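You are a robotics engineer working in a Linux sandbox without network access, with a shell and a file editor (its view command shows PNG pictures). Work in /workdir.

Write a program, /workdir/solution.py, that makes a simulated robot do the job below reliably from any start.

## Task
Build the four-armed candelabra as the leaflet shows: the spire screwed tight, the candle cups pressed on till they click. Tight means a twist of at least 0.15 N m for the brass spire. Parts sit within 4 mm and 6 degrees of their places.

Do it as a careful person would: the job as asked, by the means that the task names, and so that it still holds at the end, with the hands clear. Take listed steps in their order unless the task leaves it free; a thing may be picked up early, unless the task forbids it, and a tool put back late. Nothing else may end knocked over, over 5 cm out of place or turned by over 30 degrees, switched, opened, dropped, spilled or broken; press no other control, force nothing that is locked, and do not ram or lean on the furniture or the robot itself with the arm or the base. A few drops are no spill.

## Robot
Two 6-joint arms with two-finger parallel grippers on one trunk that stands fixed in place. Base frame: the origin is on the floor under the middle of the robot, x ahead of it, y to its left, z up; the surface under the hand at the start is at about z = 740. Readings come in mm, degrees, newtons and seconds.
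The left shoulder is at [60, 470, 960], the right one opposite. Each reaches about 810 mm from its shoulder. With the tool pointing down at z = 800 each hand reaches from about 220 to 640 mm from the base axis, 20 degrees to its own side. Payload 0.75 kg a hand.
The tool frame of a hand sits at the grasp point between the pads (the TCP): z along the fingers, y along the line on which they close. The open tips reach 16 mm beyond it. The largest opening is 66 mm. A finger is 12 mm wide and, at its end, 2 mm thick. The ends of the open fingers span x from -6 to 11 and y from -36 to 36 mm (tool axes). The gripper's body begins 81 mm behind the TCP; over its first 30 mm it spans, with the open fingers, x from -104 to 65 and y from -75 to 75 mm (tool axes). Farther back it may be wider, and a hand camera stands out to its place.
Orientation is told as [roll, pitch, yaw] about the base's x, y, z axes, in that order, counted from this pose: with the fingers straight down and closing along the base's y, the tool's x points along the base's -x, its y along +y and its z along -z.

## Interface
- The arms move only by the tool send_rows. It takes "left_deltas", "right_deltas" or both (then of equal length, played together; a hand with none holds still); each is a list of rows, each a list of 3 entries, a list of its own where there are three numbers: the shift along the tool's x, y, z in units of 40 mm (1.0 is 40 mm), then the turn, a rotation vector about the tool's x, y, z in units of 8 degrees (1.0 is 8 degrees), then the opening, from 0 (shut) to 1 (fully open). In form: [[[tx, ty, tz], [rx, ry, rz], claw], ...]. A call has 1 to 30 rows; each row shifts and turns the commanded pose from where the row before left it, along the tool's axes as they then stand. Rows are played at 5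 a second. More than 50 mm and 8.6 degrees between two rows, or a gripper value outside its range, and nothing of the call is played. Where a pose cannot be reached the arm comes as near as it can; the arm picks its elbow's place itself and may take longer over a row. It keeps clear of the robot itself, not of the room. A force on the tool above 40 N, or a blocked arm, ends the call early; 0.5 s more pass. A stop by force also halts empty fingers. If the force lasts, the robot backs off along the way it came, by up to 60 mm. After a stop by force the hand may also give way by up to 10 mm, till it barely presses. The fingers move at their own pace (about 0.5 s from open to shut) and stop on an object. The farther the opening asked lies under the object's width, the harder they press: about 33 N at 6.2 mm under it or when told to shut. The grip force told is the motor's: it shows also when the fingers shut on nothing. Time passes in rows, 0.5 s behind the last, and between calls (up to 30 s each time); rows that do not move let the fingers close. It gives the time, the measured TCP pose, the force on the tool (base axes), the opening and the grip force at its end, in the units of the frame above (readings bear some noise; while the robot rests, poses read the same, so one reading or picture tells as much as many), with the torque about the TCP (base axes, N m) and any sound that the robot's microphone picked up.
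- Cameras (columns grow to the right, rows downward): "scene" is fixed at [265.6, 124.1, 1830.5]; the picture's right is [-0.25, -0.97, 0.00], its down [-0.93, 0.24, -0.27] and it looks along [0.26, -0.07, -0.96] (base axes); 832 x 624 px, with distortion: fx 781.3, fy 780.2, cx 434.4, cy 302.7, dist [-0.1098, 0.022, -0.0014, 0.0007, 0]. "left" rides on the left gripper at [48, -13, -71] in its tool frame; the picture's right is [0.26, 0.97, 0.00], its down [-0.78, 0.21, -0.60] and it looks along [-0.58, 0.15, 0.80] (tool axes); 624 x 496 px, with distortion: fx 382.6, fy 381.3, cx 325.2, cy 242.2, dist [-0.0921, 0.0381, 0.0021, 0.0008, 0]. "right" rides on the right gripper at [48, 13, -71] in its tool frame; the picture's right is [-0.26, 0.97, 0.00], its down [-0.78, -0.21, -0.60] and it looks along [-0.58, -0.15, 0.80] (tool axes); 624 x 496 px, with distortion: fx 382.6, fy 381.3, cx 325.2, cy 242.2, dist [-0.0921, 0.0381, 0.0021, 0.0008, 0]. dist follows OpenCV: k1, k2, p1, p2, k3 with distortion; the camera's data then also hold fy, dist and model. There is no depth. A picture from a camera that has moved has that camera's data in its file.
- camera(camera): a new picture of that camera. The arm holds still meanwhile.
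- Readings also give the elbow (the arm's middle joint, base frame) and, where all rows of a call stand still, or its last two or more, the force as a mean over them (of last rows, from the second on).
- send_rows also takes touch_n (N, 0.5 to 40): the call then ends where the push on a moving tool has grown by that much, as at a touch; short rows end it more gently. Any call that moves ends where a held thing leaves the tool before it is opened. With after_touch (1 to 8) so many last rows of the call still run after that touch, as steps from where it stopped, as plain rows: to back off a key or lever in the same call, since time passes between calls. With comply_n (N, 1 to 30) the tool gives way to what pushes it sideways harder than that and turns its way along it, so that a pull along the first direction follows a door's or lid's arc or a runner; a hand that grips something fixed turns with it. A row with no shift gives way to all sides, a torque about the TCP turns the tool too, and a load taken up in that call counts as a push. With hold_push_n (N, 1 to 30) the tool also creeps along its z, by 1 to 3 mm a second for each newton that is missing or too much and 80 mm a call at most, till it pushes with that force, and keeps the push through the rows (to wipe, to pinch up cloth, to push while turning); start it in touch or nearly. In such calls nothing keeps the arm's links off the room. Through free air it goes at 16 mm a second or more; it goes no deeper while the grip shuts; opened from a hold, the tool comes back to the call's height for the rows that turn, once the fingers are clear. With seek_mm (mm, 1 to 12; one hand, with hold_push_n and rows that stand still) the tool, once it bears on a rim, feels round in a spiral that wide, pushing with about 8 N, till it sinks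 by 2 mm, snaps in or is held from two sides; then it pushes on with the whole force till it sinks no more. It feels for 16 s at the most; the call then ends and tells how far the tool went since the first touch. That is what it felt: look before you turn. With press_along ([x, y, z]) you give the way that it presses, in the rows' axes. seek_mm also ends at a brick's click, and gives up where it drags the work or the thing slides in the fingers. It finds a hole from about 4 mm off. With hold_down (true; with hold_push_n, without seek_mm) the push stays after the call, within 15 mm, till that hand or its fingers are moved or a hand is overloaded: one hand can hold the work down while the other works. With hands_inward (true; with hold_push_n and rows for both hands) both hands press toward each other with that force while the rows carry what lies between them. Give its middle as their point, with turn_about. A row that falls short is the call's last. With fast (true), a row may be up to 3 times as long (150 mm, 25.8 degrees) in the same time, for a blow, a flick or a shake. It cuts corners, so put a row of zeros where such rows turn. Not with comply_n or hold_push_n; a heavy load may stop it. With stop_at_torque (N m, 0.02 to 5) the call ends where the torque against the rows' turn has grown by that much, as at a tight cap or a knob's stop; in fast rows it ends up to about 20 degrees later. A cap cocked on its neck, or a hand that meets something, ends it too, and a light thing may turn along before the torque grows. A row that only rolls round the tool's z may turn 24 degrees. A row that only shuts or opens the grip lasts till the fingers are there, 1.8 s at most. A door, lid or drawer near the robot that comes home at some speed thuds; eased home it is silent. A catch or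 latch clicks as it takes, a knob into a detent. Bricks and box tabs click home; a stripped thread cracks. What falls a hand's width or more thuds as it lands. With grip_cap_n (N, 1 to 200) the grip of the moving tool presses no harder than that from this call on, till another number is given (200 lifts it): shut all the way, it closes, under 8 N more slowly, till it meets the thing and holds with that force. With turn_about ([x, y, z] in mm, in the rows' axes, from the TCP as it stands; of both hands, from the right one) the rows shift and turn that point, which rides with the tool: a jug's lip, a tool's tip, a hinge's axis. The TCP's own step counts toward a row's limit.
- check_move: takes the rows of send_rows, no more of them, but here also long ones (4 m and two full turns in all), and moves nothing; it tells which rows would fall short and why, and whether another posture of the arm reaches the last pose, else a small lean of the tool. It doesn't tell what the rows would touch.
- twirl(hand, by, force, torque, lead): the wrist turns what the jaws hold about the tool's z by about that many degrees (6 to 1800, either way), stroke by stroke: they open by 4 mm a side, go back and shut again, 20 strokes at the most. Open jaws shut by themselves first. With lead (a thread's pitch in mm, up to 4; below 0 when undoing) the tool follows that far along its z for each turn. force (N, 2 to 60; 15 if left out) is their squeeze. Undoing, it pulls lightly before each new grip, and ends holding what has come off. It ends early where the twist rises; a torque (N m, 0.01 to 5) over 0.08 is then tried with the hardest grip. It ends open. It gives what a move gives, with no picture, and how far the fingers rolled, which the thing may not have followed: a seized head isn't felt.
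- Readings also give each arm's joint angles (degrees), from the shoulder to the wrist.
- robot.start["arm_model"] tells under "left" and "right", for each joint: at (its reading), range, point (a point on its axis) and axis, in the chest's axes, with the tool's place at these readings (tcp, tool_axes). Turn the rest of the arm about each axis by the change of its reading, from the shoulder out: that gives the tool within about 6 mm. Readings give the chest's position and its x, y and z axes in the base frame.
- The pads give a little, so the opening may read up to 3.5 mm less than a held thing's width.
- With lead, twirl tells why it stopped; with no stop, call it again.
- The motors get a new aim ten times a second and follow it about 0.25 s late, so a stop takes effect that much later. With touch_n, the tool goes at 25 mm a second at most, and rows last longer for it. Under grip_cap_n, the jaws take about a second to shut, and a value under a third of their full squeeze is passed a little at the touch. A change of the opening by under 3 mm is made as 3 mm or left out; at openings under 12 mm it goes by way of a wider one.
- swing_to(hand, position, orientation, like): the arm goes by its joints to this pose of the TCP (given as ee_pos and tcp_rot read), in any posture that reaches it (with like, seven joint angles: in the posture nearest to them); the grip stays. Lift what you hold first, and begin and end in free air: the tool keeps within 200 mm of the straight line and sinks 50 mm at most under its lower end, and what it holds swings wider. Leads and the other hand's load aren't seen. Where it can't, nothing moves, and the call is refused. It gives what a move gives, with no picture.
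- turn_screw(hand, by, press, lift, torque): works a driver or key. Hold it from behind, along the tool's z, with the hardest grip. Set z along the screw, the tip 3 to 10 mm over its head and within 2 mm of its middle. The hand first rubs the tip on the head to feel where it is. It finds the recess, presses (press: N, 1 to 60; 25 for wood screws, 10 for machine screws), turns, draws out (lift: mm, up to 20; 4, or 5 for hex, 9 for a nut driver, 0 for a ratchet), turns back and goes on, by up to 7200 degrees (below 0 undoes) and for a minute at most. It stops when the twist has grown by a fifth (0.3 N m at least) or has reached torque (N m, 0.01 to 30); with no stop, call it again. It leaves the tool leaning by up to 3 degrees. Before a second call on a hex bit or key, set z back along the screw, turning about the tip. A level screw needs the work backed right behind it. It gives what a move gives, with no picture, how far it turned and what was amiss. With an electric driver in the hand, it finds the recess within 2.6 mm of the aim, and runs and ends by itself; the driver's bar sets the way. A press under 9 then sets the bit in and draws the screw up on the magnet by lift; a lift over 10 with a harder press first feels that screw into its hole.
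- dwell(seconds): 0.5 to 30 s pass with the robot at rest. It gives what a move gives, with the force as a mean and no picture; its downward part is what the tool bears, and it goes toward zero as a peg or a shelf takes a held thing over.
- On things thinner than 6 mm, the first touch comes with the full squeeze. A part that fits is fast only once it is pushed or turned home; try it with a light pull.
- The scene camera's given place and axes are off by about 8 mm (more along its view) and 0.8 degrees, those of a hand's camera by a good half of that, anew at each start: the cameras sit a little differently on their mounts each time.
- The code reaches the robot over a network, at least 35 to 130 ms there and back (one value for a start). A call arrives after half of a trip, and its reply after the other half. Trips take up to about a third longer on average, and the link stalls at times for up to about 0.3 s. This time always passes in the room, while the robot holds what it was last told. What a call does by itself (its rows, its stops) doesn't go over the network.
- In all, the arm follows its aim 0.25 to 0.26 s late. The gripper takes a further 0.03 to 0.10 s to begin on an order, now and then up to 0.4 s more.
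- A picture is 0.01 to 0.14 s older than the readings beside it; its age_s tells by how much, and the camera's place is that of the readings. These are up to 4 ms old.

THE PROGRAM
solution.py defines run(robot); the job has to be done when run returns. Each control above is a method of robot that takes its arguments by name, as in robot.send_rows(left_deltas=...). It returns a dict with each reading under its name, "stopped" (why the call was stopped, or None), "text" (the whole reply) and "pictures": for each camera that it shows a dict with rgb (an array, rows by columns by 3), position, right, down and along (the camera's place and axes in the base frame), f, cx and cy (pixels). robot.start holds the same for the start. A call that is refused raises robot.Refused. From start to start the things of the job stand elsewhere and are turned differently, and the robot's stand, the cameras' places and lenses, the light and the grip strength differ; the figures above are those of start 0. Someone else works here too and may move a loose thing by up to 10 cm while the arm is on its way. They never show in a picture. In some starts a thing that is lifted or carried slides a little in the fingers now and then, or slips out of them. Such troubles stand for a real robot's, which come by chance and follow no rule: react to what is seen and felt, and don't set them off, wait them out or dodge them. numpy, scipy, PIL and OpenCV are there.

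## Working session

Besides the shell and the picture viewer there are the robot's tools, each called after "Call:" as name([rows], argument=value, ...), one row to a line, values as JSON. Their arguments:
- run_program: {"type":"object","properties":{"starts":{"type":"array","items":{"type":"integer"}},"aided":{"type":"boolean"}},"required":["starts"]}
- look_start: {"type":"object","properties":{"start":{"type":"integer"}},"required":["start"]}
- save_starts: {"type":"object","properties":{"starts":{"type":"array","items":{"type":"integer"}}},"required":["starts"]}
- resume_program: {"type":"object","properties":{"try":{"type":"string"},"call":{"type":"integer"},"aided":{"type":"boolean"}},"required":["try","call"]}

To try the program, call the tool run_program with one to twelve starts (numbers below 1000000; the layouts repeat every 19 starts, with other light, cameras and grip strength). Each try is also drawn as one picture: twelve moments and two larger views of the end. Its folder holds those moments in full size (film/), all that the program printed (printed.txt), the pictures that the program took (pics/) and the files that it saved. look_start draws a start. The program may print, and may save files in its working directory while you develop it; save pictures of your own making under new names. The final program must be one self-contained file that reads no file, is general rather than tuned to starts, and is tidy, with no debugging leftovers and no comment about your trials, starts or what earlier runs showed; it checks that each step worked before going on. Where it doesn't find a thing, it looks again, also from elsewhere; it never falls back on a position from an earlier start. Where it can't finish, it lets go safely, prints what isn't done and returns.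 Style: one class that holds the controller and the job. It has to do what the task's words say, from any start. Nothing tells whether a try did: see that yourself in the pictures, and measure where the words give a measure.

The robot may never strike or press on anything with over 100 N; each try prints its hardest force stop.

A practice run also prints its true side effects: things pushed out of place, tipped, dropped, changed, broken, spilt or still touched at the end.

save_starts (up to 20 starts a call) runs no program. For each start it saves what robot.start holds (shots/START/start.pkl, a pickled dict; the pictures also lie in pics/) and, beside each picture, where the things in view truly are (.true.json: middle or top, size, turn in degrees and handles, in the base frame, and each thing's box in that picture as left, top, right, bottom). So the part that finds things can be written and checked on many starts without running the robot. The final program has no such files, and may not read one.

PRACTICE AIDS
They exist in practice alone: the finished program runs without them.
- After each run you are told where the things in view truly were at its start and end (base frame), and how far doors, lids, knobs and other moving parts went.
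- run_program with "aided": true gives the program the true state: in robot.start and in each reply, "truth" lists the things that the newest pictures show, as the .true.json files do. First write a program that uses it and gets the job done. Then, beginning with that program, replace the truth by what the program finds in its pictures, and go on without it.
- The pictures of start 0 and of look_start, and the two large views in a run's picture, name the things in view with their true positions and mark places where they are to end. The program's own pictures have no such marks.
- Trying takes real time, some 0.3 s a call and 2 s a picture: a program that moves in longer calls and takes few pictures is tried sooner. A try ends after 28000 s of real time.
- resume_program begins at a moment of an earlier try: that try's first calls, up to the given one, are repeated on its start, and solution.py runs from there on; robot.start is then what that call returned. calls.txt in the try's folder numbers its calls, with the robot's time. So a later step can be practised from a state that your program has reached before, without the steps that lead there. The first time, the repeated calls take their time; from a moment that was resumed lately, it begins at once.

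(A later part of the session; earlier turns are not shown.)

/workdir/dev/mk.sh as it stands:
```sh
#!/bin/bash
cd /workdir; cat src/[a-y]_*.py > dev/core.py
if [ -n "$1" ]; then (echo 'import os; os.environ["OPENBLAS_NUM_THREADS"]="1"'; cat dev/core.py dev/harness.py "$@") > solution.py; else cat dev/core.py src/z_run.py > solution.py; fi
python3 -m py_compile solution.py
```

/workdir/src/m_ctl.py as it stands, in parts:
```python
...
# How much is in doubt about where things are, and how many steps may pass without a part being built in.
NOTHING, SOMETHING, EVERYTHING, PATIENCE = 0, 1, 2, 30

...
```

```bash
cd /workdir; cat src/n_plan.py
```

```text
    # ------------------------------------------------------------ planning

    def standing(self, *but):
        """The parts that are known to stand or lie somewhere."""
        but += tuple(arm.held for arm in self.arms.values())
        return [p for p in self.parts if p.sure and not any(p is b for b in but)]

    def room(self, *but):
        """The furniture and the parts as obstacles, the lost ones where they were last."""
        parts = self.standing(*but) + [p for p in self.parts if not p.sure]
        return self.furniture + [shape_obstacle(SHAPES[p.kind], p.pose) for p in parts]

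    def other_arm(self, hand):
        """The other arm and what it holds, as obstacles."""
        other = OTHER[hand]
        arm, blocks = self.arms[other], arm_blocks(other, self.joints(other), self.gap(other))
        held = [shape_obstacle(SHAPES[arm.held.kind], self.tool(other) @ arm.grip)] if arm.held else []
        return [block_obstacle(*b) for b in blocks] + held

    def ease(self, hand, q):
        """How well the arm works in these postures: about 0 if well, and minus infinity if not at all."""
        motors = q - self.arms[hand].errors[:6]
        margin = np.degrees(np.minimum(motors - JOINT_MIN, JOINT_MAX - motors))
        with np.errstate(invalid="ignore", over="ignore"):
            strain = np.sum([0, 0.5, 1, 0.5, 1, 0.5] * np.exp(-margin / [9, 4, 12, 9, 14, 9]), -1)
            return np.where(margin.min(-1) > 0, -strain, -np.inf)

    def options(self, hand, kind, poses, grips, rise, seat=False):
        """Rates taking or putting a part at each pose, in each of its like turns and with each grasp.

        Obstacles are left for check, which is only asked about the options that matter."""
        spins = symmetries(kind)
        poses = poses[:, None] @ spins
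        score = np.full(poses.shape[:2] + grips.widths.shape, -np.inf, np.float16)
        for some in in_chunks(np.arange(len(poses)), 1 + 50000 // score[0].size):
            heights = ((invert(self.tray) @ poses[some])[:, :, None, 2:3] @ grips.tools)[..., 0, :]
            likely = (heights[..., 2] < 0.2) & (np.abs(heights[..., 1]) < 0.75) & (heights[..., 3] > 5)
            if seat and kind == "spire":
                likely &= (grips.tools[:, 2, 2] < -np.cos(rad(6))) & (grips.tools[:, 2, 3] < 24)
            likely[likely] = np.all(heights[likely] @ HAND_CORNERS.T > -GRAZE, -1)
            pose, spin, grip = np.nonzero(likely)
            tools = poses[some[pose], spin] @ grips.tools[grip]
            score[some[pose], spin, grip] = self.ease(hand, inverse(hand, tools)) - (0.5 if seat else 1.5) * tools[:, 2, 1] ** 2
        return SimpleNamespace(hand=hand, poses=poses, spins=spins, grips=grips, rise=rise, seat=seat, score=score,
                               best=score.max(1).astype(np.float32), checked=set())

    def check(self, table, entry, room):
        """Lowers the score of one option by how tight its way in and out is."""
        hand, grips, (pose, spin, grip) = table.hand, table.grips, entry
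        tool = table.poses[pose, spin] @ grips.tools[grip]
        up = shift(0, 0, np.linspace(0, table.rise, int(table.rise / 16) + 2)[1:]) @ tool
        q = inverse(hand, np.concatenate([tool @ shift(0, 0, -np.array([0, 8, 22, HOVER])), up]))
        ease, spare = self.ease(hand, q), np.inf
        if ease.min() == -np.inf or np.abs(np.diff(q[np.r_[3:-1:-1, 4:len(q)]], axis=0)).max() > 0.5:
            spare = -1
        for postures, gap in [(q[:1], grips.openings[grip]), (q[1:4], grips.openings[grip]), (q[4:], grips.widths[grip]),
                              (q[3:4], grips.openings[grip] if table.seat else OPEN)]:
            spare = spare if spare < 0 else min(spare, spare_room(room, hand, postures, gap).min() + grips.leeways[grip])
        table.score[entry] -= np.exp(-spare / 3) + 0.5 * (ease[0] - ease.min()) if spare >= 0 else np.inf
        table.best[pose, grip] = table.score[pose, :, grip].max()
        table.checked.add(entry)

    def best_moves(self, takes, goals, rests, room, least):
        """The best chain of moves from a take, by way of rests, to a goal; None if none scores above the least.

        Each argument holds one table for each hand. Returns the chain's score and its first move."""
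        merits = takes[0].grips.merits
        while True:
            holding, resting = [np.array([t.best.max(0) for t in goals])], []
            for _ in range(int(np.clip(-least / 6, 2, 4)) if rests else 0):
                at_rest = np.array([t.best for t in rests])
                resting.append(np.max(at_rest + (merits + holding[-1])[:, None], (0, 2)) - REGRASP)
                holding.append(np.maximum(holding[-1], np.max(at_rest + resting[-1][:, None], 1)))
            total = np.array([t.best[0] for t in takes]) + merits + holding[-1]
            if total.max() <= least:
                return None
            hand, grip = np.unravel_index(total.argmax(), total.shape)
            chain = [(takes[hand], 0, grip)]
            for level in range(len(resting), 0, -1):
                if holding[level][hand, grip] > holding[level - 1][hand, grip]:
                    rest = np.argmax(at_rest[hand, :, grip] + resting[level - 1])
                    chain.append((rests[hand], rest, grip))
                    onward = at_rest[:, rest] + merits + holding[level - 1]
                    hand, grip = np.unravel_index(onward.argmax(), onward.shape)
                    chain.append((rests[hand], rest, grip))
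            chain.append((goals[hand], goals[hand].best[:, grip].argmax(), grip))
            chain = [(table, (pose, table.score[pose, :, grip].argmax(), grip)) for table, pose, grip in chain]
            if all(entry in table.checked for table, entry in chain):
                (take, (_, spin, grip)), (put, (goal, put_spin, _)) = chain[:2]
                return SimpleNamespace(score=total.max(), hand=take.hand, grasp=take.spins[spin] @ take.grips.tools[grip],
                                       width=take.grips.widths[grip], opening=take.grips.openings[grip],
                                       firm=not take.grips.leeways[grip], end=put.poses[goal, put_spin],
                                       goal=goal if len(chain) == 2 else None)
            for table, entry in chain:
                if entry not in table.checked:
                    self.check(table, entry, room)

    def rests(self, part, leans, away):
        """Poses with these leans in which a part can wait on free places of the table or the tray, so far from the site."""
        shape, spots = SHAPES[part.kind], lattice(np.arange(275, 560, 15.0), np.arange(-440, 441, 20.0), [TABLE])
        spots[:, 2] -= over_floor(self.tray, spots)
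        others = [shape_obstacle(SHAPES[p.kind], p.pose) for p in self.standing(part)] + self.furniture[2:]
        spokes = np.vstack([turn(2, np.arange(12) * np.pi / 6)[:, :3, 0], [0, 0, 0]])
        free = distances(others, spots[:, None] + 0.8 * shape.reach * spokes + [0, 0, 8]).min(1) > 14
        free &= np.abs(over_floor(self.tray, spots[:, None] + (0.8 * shape.reach + 11) * spokes)).max(1) < FELT / 2
        centre = self.built[0].pose if self.built else self.site
        spots = spots[free & (norm(spots[:, :2] - centre[:2, 3]) > away + shape.reach)]
        spots = np.unique([spots[norm(spots[:, :2] - wish).argmin()] for wish in WAITING_PLACES], axis=0)
        turns = [turn(2, yaw) @ turn(int(part.kind != "arm"), rad(lean)) @ shift(*-shape.middle)
                 for lean in leans for yaw in rad(np.arange(0, 360, 15) if lean else np.arange(0, 90, 15)[:1 + 2 * shape.folds])]
        poses = [rested(part.kind, shift(*spot) @ t, self.tray) for spot in spots for t in turns]
        if part.kind == "arm" and leans is RESTS["arm"]:
            room, body = self.room(part, self.rack), shape.cloud[::4, :3]
            upright = [self.rack.pose @ shift(0, y, 0) @ way for y in RACK_HOLES for way in QUARTERS[::2]]
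            poses += [pose for pose in upright if distances(room, carry(pose, body)).min() > 6]
        return np.array(poses)

    def choice_of(self, part, found):
        """A table of grasps whose merits are shuffled the more, the more often the part has given trouble."""
        grips = grasp_table(found)
        grips.merits = grips.merits + 0.25 * min(part.failures, 4) * self.chance.normal(size=len(found))
        return grips

    def plan_take(self, part, room, rough=False):
        """The best grasp of a part, whatever is to follow; None if there is none."""
        grips = self.choice_of(part, grasps(part.kind, rough))
        takes = [self.options(hand, part.kind, part.pose[None], grips, LIFT) for hand in HANDS]
        return self.best_moves(takes, takes, [], room, -30)

    def plan_move(self, part, goals, rise, least=-30, regrasp=True, rough=False):
        """The first move of the best way to bring a part, held or not, to one of the goals; None if there is no way.

        The goals are seats that it enters from the height rise, or without that places to set it down."""
        room, holder = self.room(part), next((arm for arm in self.arms.values() if arm.held is part), None)
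        hold = [(invert(holder.grip), holder.width, holder.release, 0.0, 2.5)] if holder else []
        grips = self.choice_of(part, hold + grasps(part.kind, rough) * (regrasp or not holder))
        takes = [self.options(hand, part.kind, part.pose[None], grips, LIFT) for hand in HANDS]
        fits = [self.options(hand, part.kind, goals, grips, rise or LIFT, bool(rise)) for hand in HANDS]
        for take, put in zip(takes, fits) if holder else ():
            take.checked, take.best[:] = {(0, spin, 0) for spin in range(len(take.spins))}, -np.inf
            take.best[0, 0] = 0 if holder is self.arms[take.hand] else -np.inf
            put.best[:, 0] += 0 if holder.firm or not rise else -np.inf
        move = self.best_moves(takes, fits, [], room, least)
        least = move.score if move else least
        if regrasp and least < -REGRASP and (holder or self.best_moves(takes, takes, [], room, -30)):
            poses = self.rests(part, RESTS[part.kind], 100)
            rests = [self.options(hand, part.kind, poses, grips, LIFT) for hand in HANDS]
            move = self.best_moves(takes, fits, rests, room, least) or move
        return move

    def plan_aside(self, part, rough=False):
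        """The move that takes a part out of the way: to a pose in which it rests, or else as upright as can be."""
        for lean in (None, 25, 50, 70, 90, 110, 130, 150):
            poses = self.rests(part, [lean, -lean] if lean else RESTS[part.kind], 180)
            for height in (0, 15) if lean else (0,):
                move = self.plan_move(part, shift(0, 0, height) @ poses, None, regrasp=False, rough=rough)
                if move:
                    return SimpleNamespace(**vars(move), steady=not lean)
        return None

    def plan_drag(self, foot, site):
        """The best grasp by which to slide the foot, which is too heavy to lift, to the site; None if there is none."""
        room, grips, end = self.room(foot), self.choice_of(foot, grasps("foot")), nearest_like("foot", site, foot.pose)
        way = np.array([nudged(foot.pose, share * step_between(foot.pose, end)) for share in np.linspace(0, 1, 6)])
        tables = [self.options(hand, "foot", way, grips, 10) for hand in HANDS]
        while True:
            total = np.array([table.score.mean(0) for table in tables]) + grips.merits
            hand, spin, grip = np.unravel_index(total.argmax(), total.shape)
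            table = tables[hand]
            unchecked = [(pose, spin, grip) for pose in range(len(way)) if (pose, spin, grip) not in table.checked]
            if total.max() == -np.inf:
                return None
            if not unchecked:
                return SimpleNamespace(score=total.max(), hand=table.hand, grasp=table.spins[spin] @ grips.tools[grip],
                                       width=grips.widths[grip], opening=grips.openings[grip], firm=True)
            self.check(table, unchecked[0], room)

    def slides(self, part):
        """The shifts along the table that bring a part nearer to a shoulder: the gain, the hand and the shift."""
        body = carry(part.pose, SHAPES[part.kind].cloud[::3, :3])
        middle = body.mean(0)
        for heading, length in lattice(rad(range(0, 360, 15)), [140, 80, 40]):
            slide = length * (self.tray @ turn(2, heading))[:3, 0]
            if middle[0] + slide[0] > 300 and distances(self.furniture, body + np.linspace(0, slide, 8)[:, None]).min() > -2.5:
                for hand in HANDS:
                    gain = norm(middle - shoulder(hand)) - norm(middle + slide - shoulder(hand))
                    if gain > 0.25 * length:
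                        yield gain, hand, slide

    def can_sweep(self, hand, tool, slide, gap, part, rake=None):
        """Whether the hand can come down to this pose, shift against the part and rise again."""
        up, along = shift(0, 0, np.array([HOVER, 28, 12, 0])), shift(*np.linspace(0, slide, 16).T) @ tool
        q = inverse(hand, np.concatenate([up @ tool, along, up @ along[-1]]))
        return (self.ease(hand, q).min() > -np.inf and spare_room(self.room(rake), hand, q[:4], gap).min() > 3
                and spare_room(self.room(part, rake), hand, q[4:], gap).min() > 3)

    def plan_push(self, part):
        """The best stroke by which the fingertips push a part toward a shoulder: the hand, its first pose and its shift."""
        body, room, strokes = carry(part.pose, SHAPES[part.kind].cloud[::3, :3]), self.room(), []
        behind, below, bearing, tilt, roll = lattice([7, 14, 24], [-3, 1, 5], *map(rad, (range(-90, 91, 15), range(0, 80, 10),
                                                                                         range(0, 360, 45)))).T
        middle, turns = body.mean(0), turn(2, bearing) @ turn(1, np.pi - tilt) @ turn(2, roll) @ shift(0, 0, -14)
        for gain, hand, slide in self.slides(part):
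            way = unit(slide)
            tips = middle - np.outer(np.max((middle - body) @ way) + behind, way) - np.outer(below, UP)
            tools, slides = shift(*tips.T) @ turns, slide + np.outer(behind, way)
            ease = np.minimum(*(self.ease(hand, inverse(hand, t)) for t in (tools, shift(*slides.T) @ tools)))
            score = ease + gain / 25 + below / 6 - behind / 30 - 2 * np.abs(tools[:, :3, 1] @ way)
            strokes += [(score[i], hand, tools[i], slides[i]) for i in np.flatnonzero(score > -np.inf)]
        for _, hand, tool, slide in sorted(strokes, key=lambda stroke: -stroke[0]):
            free = distances(room, hand_points(tool, PUSHING_GAP, COARSE_PROBES)).min() > 3
            if free and self.can_sweep(hand, tool, slide, PUSHING_GAP, part):
                return hand, tool, slide
        return None

    def rake_poses(self, part, hand, slide):
        """Poses of a scroll arm close behind a part, in which it takes the part along when it is shifted so."""
        body, rake = carry(part.pose, SHAPES[part.kind].inner), thinned(SHAPES["arm"].cloud[:, :3], 6)
        frame = facing(self.tray[:3, 2], slide, body.mean(0))
        floor, outline = -over_floor(self.tray, frame[:3, 3]), cKDTree(carry(invert(frame), body)[:, 1:])
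        room, found = self.room(), []
        for _ in range(24):
            yaw, pitch, roll, back, aside = self.chance.uniform([0, 0, 0, 10, -20], [2 * np.pi] * 3 + [55, 20], (500, 5)).T
            poses = turn(2, yaw) @ turn(1, pitch) @ turn(0, roll)
            x, y, z = carry(poses, rake[carry(poses, rake)[..., 2].argmin(1), None])[:, 0].T
            poses = shift(-back - x, aside - y, floor + 4 - z) @ poses
            points = carry(poses, rake)
            hits = (outline.query(points[..., 1:], distance_upper_bound=4)[0] < 4) & (points[..., 0] < 0)
            overlap = np.minimum(*(np.where(hits, side * points[..., 1], -np.inf).max(1) for side in (1, -1)))
            poses = frame @ poses[overlap > 6]
            swept = carry(poses, rake) + np.linspace(0, slide, 9)[:, None, None]
            found.append(poses[(distances(room, swept[0]).min(1) > 4.5) & (distances(self.furniture, swept).min((0, 2)) > 3.5)])
        poses = np.concatenate(found)
        return poses[np.argsort(norm(poses[:, :3, 3] - shoulder(hand)))[:400]]

    def plan_rake(self, part, rakes):
        """The move by which one of these scroll arms comes behind a part to sweep it toward a shoulder; None if there is none."""
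        for _, hand, slide in sorted(self.slides(part), key=lambda s: norm(part.pose[:3, 3] + s[2] - shoulder(s[1]))):
            behind = self.rake_poses(part, hand, slide)
            for rake in rakes:
                poses = behind
                for _ in range(8):
                    move = len(poses) and self.plan_move(rake, poses, None, regrasp=False)
                    if not move:
                        break
                    if self.can_sweep(move.hand, move.end @ move.grasp, slide, move.width, part, rake):
                        return SimpleNamespace(**vars(move), rake=rake, slide=slide)
                    poses = np.delete(poses, move.goal, 0)
        return None

    def route(self, hand, goal):
        """Postures by which the arm gets to the goal with room to spare."""
        arm, start, room = self.arms[hand], self.joints(hand), self.room() + self.other_arm(hand)
        load = carry(arm.grip, thinned(SHAPES[arm.held.kind].cloud[:, :3], 7)) if arm.held else None
        gap = self.gap(hand) if arm.held else arm.opening
        ends = forward(hand, np.array([start, goal]))
        spare_at_ends = spare_room(room, hand, np.array([start, goal]), gap, COARSE_PROBES, load)

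        def passable(a, b, margin):
            count = int(np.abs(b - a) @ JOINT_LEVERS / 24) + 2
            q = np.linspace(a, b, count)
            tools = forward(hand, q)
            away = np.maximum(norm(tools[:, None, :3, 3] - ends[:, :3, 3]), 100 * norm(q[:, None] - [start, goal]))
            wanted = np.minimum(margin, (spare_at_ends - 1.5 + 0.2 * away).min(1))
            return all(np.all(spare_room(room, hand, q[k::4], gap, COARSE_PROBES, load) >= wanted[k::4]) for k in range(min(4, count)))

        raised = shift(0, 0, np.array([50, 110, 180, 250]))[:, None] @ ends
        across = [nudged(a, step_between(a, b) * share) for a, b in raised for share in (1 / 3, 2 / 3)]
        tucked = np.array([start, goal]) + rad([[0, -15, 0, 0, 0, 0], [0, -35, 10, 0, 0, 0]])[:, None]
        vias = np.vstack([inverse(hand, np.concatenate([*raised, across, ends @ shift(0, 0, -70)])), *tucked, PARK])
        for margin, extra in ((16, 0), (12, 30), (5, 60)):
            scatter = np.linspace(start, goal, extra) + self.chance.normal(size=(extra, 6)) * rad([20, 20, 25, 30, 25, 30])
            nodes = np.vstack([vias, scatter])
            nodes = nodes[self.ease(hand, nodes) > -np.inf]
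            nodes = np.vstack([start, goal, nodes[spare_room(room, hand, nodes, gap, COARSE_PROBES, load) > margin]])
            cost, clear = norm((nodes[:, None] - nodes) * JOINT_LEVERS) + 40, set()
            while True:
                before = sparse.csgraph.dijkstra(cost, indices=1, return_predecessors=True)[1]
                if before[0] < 0:
                    break
                path = [0]
                while path[-1] != 1:
                    path.append(before[path[-1]])
                for i, j in zip(path, path[1:]):
                    if (i, j) not in clear and not passable(nodes[i], nodes[j], margin):
                        cost[i, j] = cost[j, i] = 0
                        break
                    clear.add((i, j))
                else:
                    return nodes[path[1:]]
        return None

    def viewpoints(self, hand, points, eyes, ranges=(170, 220, 290, 380), heights=(12, 28, 45, 62), avoid=()):
        """Postures, the best first, in which a hand's camera sees the points from another side than these eyes."""
        centre = points.mean(0)
        bearing, height, distance, roll = lattice(rad(np.arange(0, 360, 15)), rad(heights), ranges,
                                                  rad([0, -35, 35, -70, 70, -110, 110, 180])).T
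        aimed = shift(*centre) @ turn(2, bearing) @ turn(0, -np.pi / 2 - height) @ turn(2, roll) @ shift(0, 0, -distance)
        cameras = aimed @ turn(0, rad(-9))
        q = inverse(hand, cameras @ invert(self.mount(hand)))
        score = 0.5 * self.ease(hand, q) - distance / 200 - 0.1 * np.nan_to_num(norm(q - self.joints(hand)))
        for eye in eyes:
            score -= 2.5 * np.abs(unit(aimed[:, :3, 2] * [2, 2, 1]) @ unit((centre - eye) * [2, 2, 1])) ** 3
        room, cover, rated = self.room() + self.other_arm(hand) + list(avoid), cover_of(self.standing()), []
        cover = cover[norm(cover - centre) < 260]
        screens = arm_blocks(OTHER[hand], self.joints(OTHER[hand]), self.gap(OTHER[hand]))
        order = np.argsort(-score)[:np.sum(score > -np.inf)]
        for batch in (order[i:i + 20] for i in range(0, len(order), 20)):
            if len(rated) > 2 and score[batch[0]] < max(merit for merit, _ in rated):
                break
            for i in batch[spare_room(room, hand, q[batch], OPEN, COARSE_PROBES) > 14]:
                view = copy(self.sample_views[hand])
                view.pose, view.blocks = cameras[i], screens + hand_blocks(forward(hand, q[i]), OPEN)[:2]
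                facing_eye = points + 6 * unit(cameras[i, :3, 3] - points)
                rated.append((score[i] - 4 * (1 - in_sight(view, facing_eye, cover).mean()), i))
        return [q[i] for _, i in sorted(rated, reverse=True)[:5]]
```

```bash
cd /workdir; sed -i 's/NOTHING, SOMETHING, EVERYTHING, PATIENCE = 0, 1, 2, 30/NOTHING, SOMETHING, EVERYTHING, PATIENCE = 0, 1, 2, 36/' src/m_ctl.py; bash dev/mk.sh; python dev/unused.py; rm -rf dev/src_bak6; cp -r src dev/src_bak6; cp solution.py dev/clean_042.py; md5sum solution.py; grep -n "open(\|pickle\|truth\|import os" solution.py; df -h /workdir | tail -1; free -m
```

```text
unused top ['run']
unused methods ['__init__']
unused in fit {'offset'}
unread attrs ['owner', 'pixel']
max line 143 lines 2399 over130 12
3693ef01e17d82cb7326fd34e55670e6  solution.py
/dev/vda        252G   17G   65G  21% /
               total        used        free      shared  buff/cache   available
Mem:            3984         407        3253          13         619        3577
Swap:              0           0           0
```

Call:
run_program(starts=[217,218,219,220,221,222,223,224,225,226])

```text
start 217: the program ran to its end; ended at 1608 s after 907 calls; force stops 0; side effects: none; picture: runs/042_start217/film.png
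truly, at the start (base frame, mm): candelabra foot middle [408.0, -19.0, 845.0], turned -49.0 degrees; baluster stem middle [658.0, 351.0, 773.0], turned -27.0 degrees; four-way hub middle [562.0, 349.0, 772.0], turned 97.0 degrees; copper knop middle [641.0, 31.0, 769.0], turned -146.0 degrees; scroll arm middle [471.0, 404.0, 748.0], turned -50.0 degrees; drip pan middle [448.0, -192.0, 765.0], turned -89.0 degrees; scroll arm middle [473.0, 273.0, 794.0], turned -179.0 degrees; drip pan middle [449.0, -282.0, 765.0], turned -89.0 degrees; scroll arm middle [355.0, 276.0, 748.0], turned 52.0 degrees; drip pan middle [533.0, -191.0, 765.0], turned -89.0 degrees; scroll arm middle [439.0, 235.0, 760.0], turned -58.0 degrees; drip pan middle [534.0, -281.0, 765.0], turned -89.0 degrees; brass spire middle [575.0, 27.0, 762.0], turned 20.0 degrees; candle cup middle [590.0, -206.0, 764.0], turned -80.0 degrees; candle cup middle [559.0, -112.0, 765.0], turned -84.0 degrees; candle cup middle [447.0, -384.0, 753.0], turned -65.0 degrees
truly, at the end (base frame, mm): candelabra foot middle [321.0, 6.0, 833.0], turned -90.0 degrees; baluster stem middle [321.0, 5.0, 807.0], turned -80.0 degrees; four-way hub middle [321.0, 6.0, 860.0], turned -91.0 degrees; copper knop middle [321.0, 6.0, 897.0], turned 140.0 degrees; scroll arm middle [255.0, 7.0, 875.0], turned 179.0 degrees; drip pan middle [220.0, 8.0, 893.0], turned -79.0 degrees; scroll arm middle [321.0, -60.0, 875.0], turned -91.0 degrees; drip pan middle [321.0, -95.0, 893.0], turned -158.0 degrees; scroll arm middle [322.0, 72.0, 875.0], turned 89.0 degrees; drip pan middle [322.0, 108.0, 893.0], turned 22.0 degrees; scroll arm middle [387.0, 5.0, 875.0], turned -1.0 degrees; drip pan middle [423.0, 5.0, 893.0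], turned -163.0 degrees; brass spire middle [321.0, 6.0, 943.0], turned -126.0 degrees; candle cup middle [219.0, 8.0, 917.0], turned -61.0 degrees; candle cup middle [424.0, 5.0, 917.0], turned -44.0 degrees; candle cup middle [320.0, -96.0, 917.0], turned -113.0 degrees
Setback: the spire does not go on
The candelabra is built.

start 218: the program ran to its end; ended at 1548 s after 883 calls; force stops 0; side effects: none; picture: runs/042_start218/film.png
truly, at the start (base frame, mm): candelabra foot middle [455.0, -37.0, 845.0], turned -7.0 degrees; baluster stem middle [593.0, 330.0, 785.0], turned -124.0 degrees; four-way hub middle [606.0, 231.0, 772.0], turned -45.0 degrees; copper knop middle [618.0, 107.0, 769.0], turned -44.0 degrees; scroll arm middle [452.0, 342.0, 757.0], turned -70.0 degrees; drip pan middle [451.0, -194.0, 765.0], turned -90.0 degrees; scroll arm middle [388.0, 248.0, 778.0], turned -8.0 degrees; drip pan middle [451.0, -284.0, 765.0], turned -90.0 degrees; scroll arm middle [446.0, 106.0, 760.0], turned 162.0 degrees; drip pan middle [536.0, -194.0, 765.0], turned -90.0 degrees; scroll arm middle [484.0, 171.0, 794.0], turned 180.0 degrees; drip pan middle [536.0, -284.0, 765.0], turned -90.0 degrees; brass spire middle [591.0, 61.0, 762.0], turned -135.0 degrees; candle cup middle [627.0, -184.0, 765.0], turned -3.0 degrees; candle cup middle [598.0, -75.0, 765.0], turned 59.0 degrees; candle cup middle [646.0, -390.0, 753.0], turned -165.0 degrees
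truly, at the end (base frame, mm): candelabra foot middle [330.0, 13.0, 833.0], turned -2.0 degrees; baluster stem middle [331.0, 12.0, 807.0], turned -174.0 degrees; four-way hub middle [330.0, 12.0, 860.0], turned -91.0 degrees; copper knop middle [330.0, 13.0, 897.0], turned -110.0 degrees; scroll arm middle [331.0, 79.0, 875.0], turned 89.0 degrees; drip pan middle [228.0, 13.0, 893.0], turned -161.0 degrees; scroll arm middle [264.0, 13.0, 875.0], turned 179.0 degrees; drip pan middle [329.0, -89.0, 893.0], turned -111.0 degrees; scroll arm middle [396.0, 12.0, 875.0], turned -1.0 degrees; drip pan middle [332.0, 115.0, 893.0], turned -141.0 degrees; scroll arm middle [330.0, -54.0, 875.0], turned -91.0 degrees; drip pan middle [432.0, 12.0, 893.0], turned 28.0 degrees; brass spire middle [330.0, 13.0, 943.0], turned 160.0 degrees; candle cup middle [432.0, 12.0, 917.0], turned -79.0 degrees; candle cup middle [331.0, 114.0, 917.0], turned -76.0 degrees; candle cup middle [228.0, 13.0, 917.0], turned -61.0 degrees
Setback: the arm has shifted in the fingers
The candelabra is built.

start 219: the program ran to its end; ended at 1976 s after 1092 calls; force stops 0; side effects: none; picture: runs/042_start219/film.png
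truly, at the start (base frame, mm): candelabra foot middle [388.0, -98.0, 842.0], turned -122.0 degrees; baluster stem middle [328.0, 184.0, 758.0], turned 110.0 degrees; four-way hub middle [606.0, 131.0, 772.0], turned -45.0 degrees; copper knop middle [531.0, 18.0, 769.0], turned -97.0 degrees; scroll arm middle [437.0, 300.0, 748.0], turned -106.0 degrees; drip pan middle [451.0, -294.0, 765.0], turned -90.0 degrees; scroll arm middle [483.0, 171.0, 794.0], turned -180.0 degrees; drip pan middle [451.0, -384.0, 765.0], turned -90.0 degrees; scroll arm middle [583.0, 277.0, 754.0], turned -51.0 degrees; drip pan middle [536.0, -294.0, 765.0], turned -90.0 degrees; scroll arm middle [442.0, 108.0, 760.0], turned -97.0 degrees; drip pan middle [536.0, -384.0, 765.0], turned -90.0 degrees; brass spire middle [599.0, -173.0, 763.0], turned 176.0 degrees; candle cup middle [620.0, 30.0, 764.0], turned 85.0 degrees; candle cup middle [534.0, -67.0, 765.0], turned -120.0 degrees; candle cup middle [393.0, -238.0, 757.0], turned -131.0 degrees
truly, at the end (base frame, mm): candelabra foot middle [324.0, 14.0, 833.0], turned -97.0 degrees; baluster stem middle [324.0, 13.0, 807.0], turned 64.0 degrees; four-way hub middle [324.0, 13.0, 860.0], turned -97.0 degrees; copper knop middle [324.0, 13.0, 897.0], turned -150.0 degrees; scroll arm middle [331.0, 79.0, 875.0], turned 83.0 degrees; drip pan middle [223.0, 25.0, 893.0], turned -85.0 degrees; scroll arm middle [389.0, 6.0, 875.0], turned -7.0 degrees; drip pan middle [313.0, -87.0, 893.0], turned -95.0 degrees; scroll arm middle [258.0, 21.0, 875.0], turned 173.0 degrees; drip pan middle [335.0, 114.0, 893.0], turned -147.0 degrees; scroll arm middle [316.0, -52.0, 875.0], turned -97.0 degrees; drip pan middle [425.0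, 2.0, 893.0], turned -167.0 degrees; brass spire middle [324.0, 14.0, 943.0], turned 134.0 degrees; candle cup middle [222.0, 25.0, 917.0], turned -42.0 degrees; candle cup middle [312.0, -88.0, 917.0], turned -78.0 degrees; candle cup middle [335.0, 114.0, 918.0], turned -56.0 degrees
The candelabra is built.

start 220: the program ran to its end; ended at 3325 s after 1133 calls; force stops 0; side effects: none; picture: runs/042_start220/film.png
truly, at the start (base frame, mm): candelabra foot middle [452.0, -170.0, 845.0], turned -95.0 degrees; baluster stem middle [744.0, 316.0, 758.0], turned -109.0 degrees; four-way hub middle [606.0, 131.0, 772.0], turned -45.0 degrees; copper knop middle [565.0, -107.0, 769.0], turned -31.0 degrees; scroll arm middle [515.0, 299.0, 748.0], turned -145.0 degrees; drip pan middle [451.0, -294.0, 765.0], turned -90.0 degrees; scroll arm middle [448.0, 149.0, 760.0], turned 95.0 degrees; drip pan middle [451.0, -384.0, 765.0], turned -90.0 degrees; scroll arm middle [539.0, -49.0, 760.0], turned 143.0 degrees; drip pan middle [536.0, -294.0, 765.0], turned -90.0 degrees; scroll arm middle [450.0, 60.0, 760.0], turned -156.0 degrees; drip pan middle [536.0, -384.0, 765.0], turned -90.0 degrees; brass spire middle [667.0, -57.0, 752.0], turned 27.0 degrees; candle cup middle [643.0, -72.0, 764.0], turned 141.0 degrees; candle cup middle [690.0, -92.0, 752.0], turned 103.0 degrees; candle cup middle [616.0, -364.0, 771.0], turned -90.0 degrees
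truly, at the end (base frame, mm): candelabra foot middle [325.0, -3.0, 833.0], turned -106.0 degrees; baluster stem middle [325.0, -4.0, 807.0], turned 104.0 degrees; four-way hub middle [325.0, -3.0, 860.0], turned 165.0 degrees; copper knop middle [325.0, -4.0, 897.0], turned -12.0 degrees; scroll arm middle [389.0, -21.0, 875.0], turned -15.0 degrees; drip pan middle [451.0, -294.0, 765.0], turned -90.0 degrees; scroll arm middle [261.0, 14.0, 876.0], turned 165.0 degrees; drip pan middle [451.0, -384.0, 765.0], turned -90.0 degrees; scroll arm middle [290.0, -183.0, 748.0], turned -180.0 degrees; drip pan middle [536.0, -294.0, 765.0], turned -90.0 degrees; scroll arm middle [308.0, -67.0, 875.0], turned -105.0 degrees; drip pan middle [536.0, -384.0, 765.0], turned -90.0 degrees; brass spire middle [325.0, -3.0, 943.0], turned -114.0 degrees; candle cup middle [642.0, -71.0, 765.0], turned 149.0 degrees; candle cup middle [694.0, -105.0, 752.0], turned 147.0 degrees; candle cup middle [616.0, -364.0, 771.0], turned -90.0 degrees
Setback: the arm has shifted in the fingers
Setback: the spire has shifted in the fingers
Setback: the spire is not where it was
Not done: 1 x arm not built in; 4 x pan not built in; 4 x cup not built in

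start 221: the program ran to its end; ended at 1125 s after 486 calls; force stops 0; side effects: none; picture: runs/042_start221/film.png
truly, at the start (base frame, mm): candelabra foot middle [436.0, 34.0, 845.0], turned 74.0 degrees; baluster stem middle [423.0, 419.0, 759.0], turned -6.0 degrees; four-way hub middle [606.0, 231.0, 772.0], turned -45.0 degrees; copper knop middle [635.0, 29.0, 769.0], turned -121.0 degrees; scroll arm middle [414.0, 307.0, 757.0], turned -25.0 degrees; drip pan middle [451.0, -194.0, 765.0], turned -90.0 degrees; scroll arm middle [578.0, 342.0, 755.0], turned 76.0 degrees; drip pan middle [451.0, -284.0, 765.0], turned -90.0 degrees; scroll arm middle [483.0, 221.0, 794.0], turned -180.0 degrees; drip pan middle [536.0, -194.0, 765.0], turned -90.0 degrees; scroll arm middle [483.0, 171.0, 794.0], turned -180.0 degrees; drip pan middle [536.0, -284.0, 765.0], turned -90.0 degrees; brass spire middle [580.0, 93.0, 762.0], turned -132.0 degrees; candle cup middle [562.0, 34.0, 765.0], turned -104.0 degrees; candle cup middle [541.0, -126.0, 765.0], turned 82.0 degrees; candle cup middle [611.0, -312.0, 765.0], turned -73.0 degrees
truly, at the end (base frame, mm): candelabra foot middle [332.0, 4.0, 833.0], turned 92.0 degrees; baluster stem middle [332.0, 3.0, 807.0], turned 138.0 degrees; four-way hub middle [332.0, 4.0, 860.0], turned -90.0 degrees; copper knop middle [332.0, 3.0, 897.0], turned 177.0 degrees; scroll arm middle [414.0, 307.0, 757.0], turned -25.0 degrees; drip pan middle [451.0, -194.0, 765.0], turned -90.0 degrees; scroll arm middle [578.0, 342.0, 755.0], turned 76.0 degrees; drip pan middle [451.0, -284.0, 765.0], turned -90.0 degrees; scroll arm middle [483.0, 221.0, 794.0], turned -180.0 degrees; drip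 pan middle [536.0, -194.0, 765.0], turned -90.0 degrees; scroll arm middle [483.0, 171.0, 794.0], turned -180.0 degrees; drip pan middle [536.0, -284.0, 765.0], turned -90.0 degrees; candle cup middle [562.0, 34.0, 765.0], turned -104.0 degrees; candle cup middle [541.0, -126.0, 765.0], turned 82.0 degrees; candle cup middle [611.0, -312.0, 765.0], turned -73.0 degrees; candle cup middle [734.0, -333.0, 753.0], turned 160.0 degrees
Setback: the spire has slipped out
Not done: 1 x spire not built in; 4 x arm not built in; 4 x pan not built in; 4 x cup not built in

start 222: the program ran to its end; ended at 2179 s after 1130 calls; force stops 0; side effects: none; picture: runs/042_start222/film.png
truly, at the start (base frame, mm): candelabra foot middle [426.0, -47.0, 845.0], turned -112.0 degrees; baluster stem middle [566.0, 339.0, 785.0], turned 152.0 degrees; four-way hub middle [608.0, 228.0, 772.0], turned -47.0 degrees; copper knop middle [598.0, 129.0, 769.0], turned 48.0 degrees; scroll arm middle [462.0, 280.0, 760.0], turned 123.0 degrees; drip pan middle [440.0, -192.0, 765.0], turned -92.0 degrees; scroll arm middle [505.0, 87.0, 760.0], turned 153.0 degrees; drip pan middle [438.0, -282.0, 765.0], turned -92.0 degrees; scroll arm middle [485.0, 222.0, 794.0], turned 178.0 degrees; drip pan middle [525.0, -195.0, 765.0], turned -92.0 degrees; scroll arm middle [366.0, 202.0, 748.0], turned 74.0 degrees; drip pan middle [523.0, -285.0, 765.0], turned -92.0 degrees; brass spire middle [543.0, -127.0, 762.0], turned -69.0 degrees; candle cup middle [594.0, 27.0, 765.0], turned -89.0 degrees; candle cup middle [657.0, 25.0, 759.0], turned 55.0 degrees; candle cup middle [439.0, -384.0, 753.0], turned -121.0 degrees
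truly, at the end (base frame, mm): candelabra foot middle [321.0, 24.0, 833.0], turned -94.0 degrees; baluster stem middle [322.0, 24.0, 807.0], turned -27.0 degrees; four-way hub middle [321.0, 24.0, 860.0], turned -92.0 degrees; copper knop middle [322.0, 24.0, 897.0], turned -80.0 degrees; scroll arm middle [324.0, 90.0, 875.0], turned 88.0 degrees; drip pan middle [220.0, 28.0, 893.0], turned 131.0 degrees; scroll arm middle [387.0, 22.0, 875.0], turned -2.0 degrees; drip pan middle [318.0, -78.0, 893.0], turned 177.0 degrees; scroll arm middle [319.0, -42.0, 875.0], turned -92.0 degrees; drip pan middle [325.0, 126.0, 893.0], turned -145.0 degrees; scroll arm middle [255.0, 26.0, 875.0], turned 178.0 degrees; drip pan middle [423.0, 20.0, 893.0], turned -174.0 degrees; brass spire middle [321.0, 24.0, 943.0], turned -87.0 degrees; candle cup middle [325.0, 126.0, 917.0], turned 32.0 degrees; candle cup middle [318.0, -78.0, 917.0], turned 14.0 degrees; candle cup middle [219.0, 28.0, 917.0], turned -38.0 degrees
Setback: the hub has shifted in the fingers
Setback: the spire has slipped out
Setback: the arm does not go on
Setback: the arm has shifted in the fingers
Setback: the arm has shifted in the fingers
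Setback: the arm has shifted in the fingers
Setback: the arm has shifted in the fingers
The candelabra is built.

start 223: the program ran to its end; ended at 1940 s after 1055 calls; force stops 0; side effects: none; picture: runs/042_start223/film.png
truly, at the start (base frame, mm): candelabra foot middle [394.0, -5.0, 843.0], turned 100.0 degrees; baluster stem middle [718.0, 274.0, 758.0], turned 85.0 degrees; four-way hub middle [606.0, 181.0, 772.0], turned -45.0 degrees; copper knop middle [622.0, -48.0, 769.0], turned 17.0 degrees; scroll arm middle [588.0, 294.0, 758.0], turned -128.0 degrees; drip pan middle [451.0, -244.0, 765.0], turned -90.0 degrees; scroll arm middle [394.0, 210.0, 754.0], turned 19.0 degrees; drip pan middle [451.0, -334.0, 765.0], turned -90.0 degrees; scroll arm middle [483.0, 171.0, 794.0], turned 180.0 degrees; drip pan middle [536.0, -244.0, 765.0], turned -90.0 degrees; scroll arm middle [483.0, 121.0, 794.0], turned 180.0 degrees; drip pan middle [536.0, -334.0, 765.0], turned -90.0 degrees; brass spire middle [690.0, -201.0, 750.0], turned 85.0 degrees; candle cup middle [520.0, -145.0, 765.0], turned 113.0 degrees; candle cup middle [531.0, -81.0, 765.0], turned -162.0 degrees; candle cup middle [541.0, -431.0, 757.0], turned -98.0 degrees
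truly, at the end (base frame, mm): candelabra foot middle [334.0, -2.0, 833.0], turned 86.0 degrees; baluster stem middle [334.0, -3.0, 807.0], turned 17.0 degrees; four-way hub middle [334.0, -3.0, 860.0], turned -95.0 degrees; copper knop middle [334.0, -2.0, 897.0], turned 74.0 degrees; scroll arm middle [268.0, 3.0, 875.0], turned 175.0 degrees; drip pan middle [233.0, 6.0, 893.0], turned -162.0 degrees; scroll arm middle [340.0, 63.0, 875.0], turned 85.0 degrees; drip pan middle [326.0, -103.0, 893.0], turned -155.0 degrees; scroll arm middle [400.0, -8.0, 875.0], turned -5.0 degrees; drip pan middle [344.0, 99.0, 893.0], turned -140.0 degrees; scroll arm middle [328.0, -68.0, 875.0], turned -95.0 degrees; drip pan middle [436.0, -11.0, 893.0], turned -165.0 degrees; brass spire middle [334.0, -2.0, 943.0], turned -81.0 degrees; candle cup middle [233.0, 7.0, 917.0], turned -119.0 degrees; candle cup middle [436.0, -12.0, 917.0], turned -96.0 degrees; candle cup middle [343.0, 99.0, 917.0], turned -51.0 degrees
Setback: the arm has slipped out
Setback: the arm has shifted in the fingers
Setback: the arm has shifted in the fingers
Setback: the arm has shifted in the fingers
Setback: the cup cannot be taken as it lies
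The candelabra is built.

start 224: the program ran to its end; ended at 1750 s after 965 calls; force stops 0; side effects: none; picture: runs/042_start224/film.png
truly, at the start (base frame, mm): candelabra foot middle [379.0, 24.0, 841.0], turned 78.0 degrees; baluster stem middle [663.0, 374.0, 773.0], turned -46.0 degrees; four-way hub middle [606.0, 231.0, 772.0], turned -45.0 degrees; copper knop middle [628.0, 15.0, 769.0], turned -11.0 degrees; scroll arm middle [507.0, 340.0, 760.0], turned 9.0 degrees; drip pan middle [451.0, -194.0, 765.0], turned -90.0 degrees; scroll arm middle [426.0, 285.0, 756.0], turned -156.0 degrees; drip pan middle [451.0, -284.0, 765.0], turned -90.0 degrees; scroll arm middle [484.0, 221.0, 794.0], turned 180.0 degrees; drip pan middle [536.0, -194.0, 765.0], turned -90.0 degrees; scroll arm middle [404.0, 307.0, 757.0], turned 180.0 degrees; drip pan middle [536.0, -284.0, 765.0], turned -90.0 degrees; brass spire middle [582.0, -47.0, 763.0], turned 127.0 degrees; candle cup middle [671.0, -256.0, 753.0], turned -118.0 degrees; candle cup middle [633.0, 112.0, 765.0], turned 64.0 degrees; candle cup middle [665.0, -369.0, 753.0], turned 73.0 degrees
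truly, at the end (base frame, mm): candelabra foot middle [328.0, 2.0, 833.0], turned 85.0 degrees; baluster stem middle [328.0, 2.0, 807.0], turned -114.0 degrees; four-way hub middle [328.0, 2.0, 860.0], turned -95.0 degrees; copper knop middle [328.0, 2.0, 897.0], turned -114.0 degrees; scroll arm middle [394.0, -3.0, 875.0], turned -5.0 degrees; drip pan middle [227.0, 11.0, 893.0], turned 113.0 degrees; scroll arm middle [334.0, 68.0, 875.0], turned 85.0 degrees; drip pan middle [320.0, -100.0, 893.0], turned -142.0 degrees; scroll arm middle [323.0, -64.0, 875.0], turned -95.0 degrees; drip pan middle [337.0, 103.0, 893.0], turned -137.0 degrees; scroll arm middle [263.0, 7.0, 875.0], turned 175.0 degrees; drip pan middle [430.0, -6.0, 893.0], turned -161.0 degrees; brass spire middle [328.0, 2.0, 943.0], turned -118.0 degrees; candle cup middle [227.0, 10.0, 917.0], turned 7.0 degrees; candle cup middle [338.0, 105.0, 917.0], turned 24.0 degrees; candle cup middle [431.0, -7.0, 917.0], turned -94.0 degrees
Setback: the rack is not where it was
The candelabra is built.

start 225: the program ran to its end; ended at 1884 s after 1047 calls; force stops 0; side effects: none; picture: runs/042_start225/film.png
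truly, at the start (base frame, mm): candelabra foot middle [448.0, -72.0, 845.0], turned 118.0 degrees; baluster stem middle [621.0, 238.0, 785.0], turned -91.0 degrees; four-way hub middle [614.0, 153.0, 772.0], turned -46.0 degrees; copper knop middle [601.0, -98.0, 769.0], turned 86.0 degrees; scroll arm middle [503.0, 309.0, 754.0], turned -37.0 degrees; drip pan middle [449.0, -268.0, 765.0], turned -91.0 degrees; scroll arm middle [468.0, 259.0, 758.0], turned -112.0 degrees; drip pan middle [446.0, -358.0, 765.0], turned -91.0 degrees; scroll arm middle [441.0, 93.0, 761.0], turned 167.0 degrees; drip pan middle [533.0, -270.0, 765.0], turned -91.0 degrees; scroll arm middle [460.0, 58.0, 760.0], turned 3.0 degrees; drip pan middle [531.0, -360.0, 765.0], turned -91.0 degrees; brass spire middle [640.0, -212.0, 763.0], turned -7.0 degrees; candle cup middle [622.0, -154.0, 765.0], turned 85.0 degrees; candle cup middle [613.0, -282.0, 771.0], turned -91.0 degrees; candle cup middle [430.0, -412.0, 765.0], turned 139.0 degrees
truly, at the end (base frame, mm): candelabra foot middle [331.0, 3.0, 833.0], turned 88.0 degrees; baluster stem middle [331.0, 2.0, 807.0], turned -136.0 degrees; four-way hub middle [331.0, 3.0, 860.0], turned -93.0 degrees; copper knop middle [331.0, 2.0, 897.0], turned -157.0 degrees; scroll arm middle [335.0, 69.0, 875.0], turned 87.0 degrees; drip pan middle [229.0, 9.0, 893.0], turned -151.0 degrees; scroll arm middle [397.0, -1.0, 875.0], turned -3.0 degrees; drip pan middle [325.0, -98.0, 893.0], turned 144.0 degrees; scroll arm middle [327.0, -63.0, 875.0], turned -93.0 degrees; drip pan middle [432.0, -3.0, 893.0], turned 15.0 degrees; scroll arm middle [265.0, 7.0, 875.0], turned 177.0 degrees; drip pan middle [337.0, 104.0, 893.0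], turned -143.0 degrees; brass spire middle [331.0, 3.0, 943.0], turned 44.0 degrees; candle cup middle [336.0, 104.0, 917.0], turned -45.0 degrees; candle cup middle [433.0, -3.0, 917.0], turned 35.0 degrees; candle cup middle [229.0, 9.0, 917.0], turned -34.0 degrees
The candelabra is built.

start 226: the program ran to its end; ended at 2005 s after 1129 calls; force stops 0; side effects: none; picture: runs/042_start226/film.png
truly, at the start (base frame, mm): candelabra foot middle [382.0, -43.0, 842.0], turned -139.0 degrees; baluster stem middle [488.0, 105.0, 785.0], turned 108.0 degrees; four-way hub middle [629.0, 318.0, 772.0], turned 92.0 degrees; copper knop middle [604.0, 25.0, 769.0], turned 129.0 degrees; scroll arm middle [479.0, 336.0, 757.0], turned -122.0 degrees; drip pan middle [441.0, -205.0, 765.0], turned -91.0 degrees; scroll arm middle [562.0, 295.0, 760.0], turned 98.0 degrees; drip pan middle [440.0, -295.0, 765.0], turned -91.0 degrees; scroll arm middle [431.0, 213.0, 759.0], turned 31.0 degrees; drip pan middle [526.0, -206.0, 765.0], turned -91.0 degrees; scroll arm middle [478.0, 160.0, 794.0], turned 179.0 degrees; drip pan middle [525.0, -295.0, 765.0], turned -91.0 degrees; brass spire middle [577.0, 181.0, 762.0], turned 60.0 degrees; candle cup middle [595.0, -85.0, 765.0], turned -72.0 degrees; candle cup middle [549.0, -1.0, 765.0], turned 95.0 degrees; candle cup middle [658.0, -303.0, 757.0], turned -9.0 degrees
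truly, at the end (base frame, mm): candelabra foot middle [321.0, 18.0, 833.0], turned 180.0 degrees; baluster stem middle [322.0, 19.0, 807.0], turned 140.0 degrees; four-way hub middle [321.0, 18.0, 860.0], turned -2.0 degrees; copper knop middle [321.0, 18.0, 897.0], turned 45.0 degrees; scroll arm middle [255.0, 20.0, 875.0], turned 178.0 degrees; drip pan middle [220.0, 21.0, 893.0], turned -151.0 degrees; scroll arm middle [387.0, 16.0, 875.0], turned -2.0 degrees; drip pan middle [318.0, -83.0, 893.0], turned -146.0 degrees; scroll arm middle [323.0, 84.0, 875.0], turned 88.0 degrees; drip pan middle [325.0, 120.0, 893.0], turned -142.0 degrees; scroll arm middle [319.0, -48.0, 875.0], turned -92.0 degrees; drip pan middle [423.0, 15.0, 893.0], turned 26.0 degrees; brass spire middle [321.0, 18.0, 943.0], turned 34.0 degrees; candle cup middle [318.0, -84.0, 917.0], turned -13.0 degrees; candle cup middle [324.0, 120.0, 917.0], turned -111.0 degrees; candle cup middle [423.0, 15.0, 917.0], turned -76.0 degrees
Setback: the arm has shifted in the fingers
Setback: the arm has shifted in the fingers
The candelabra is built.
```

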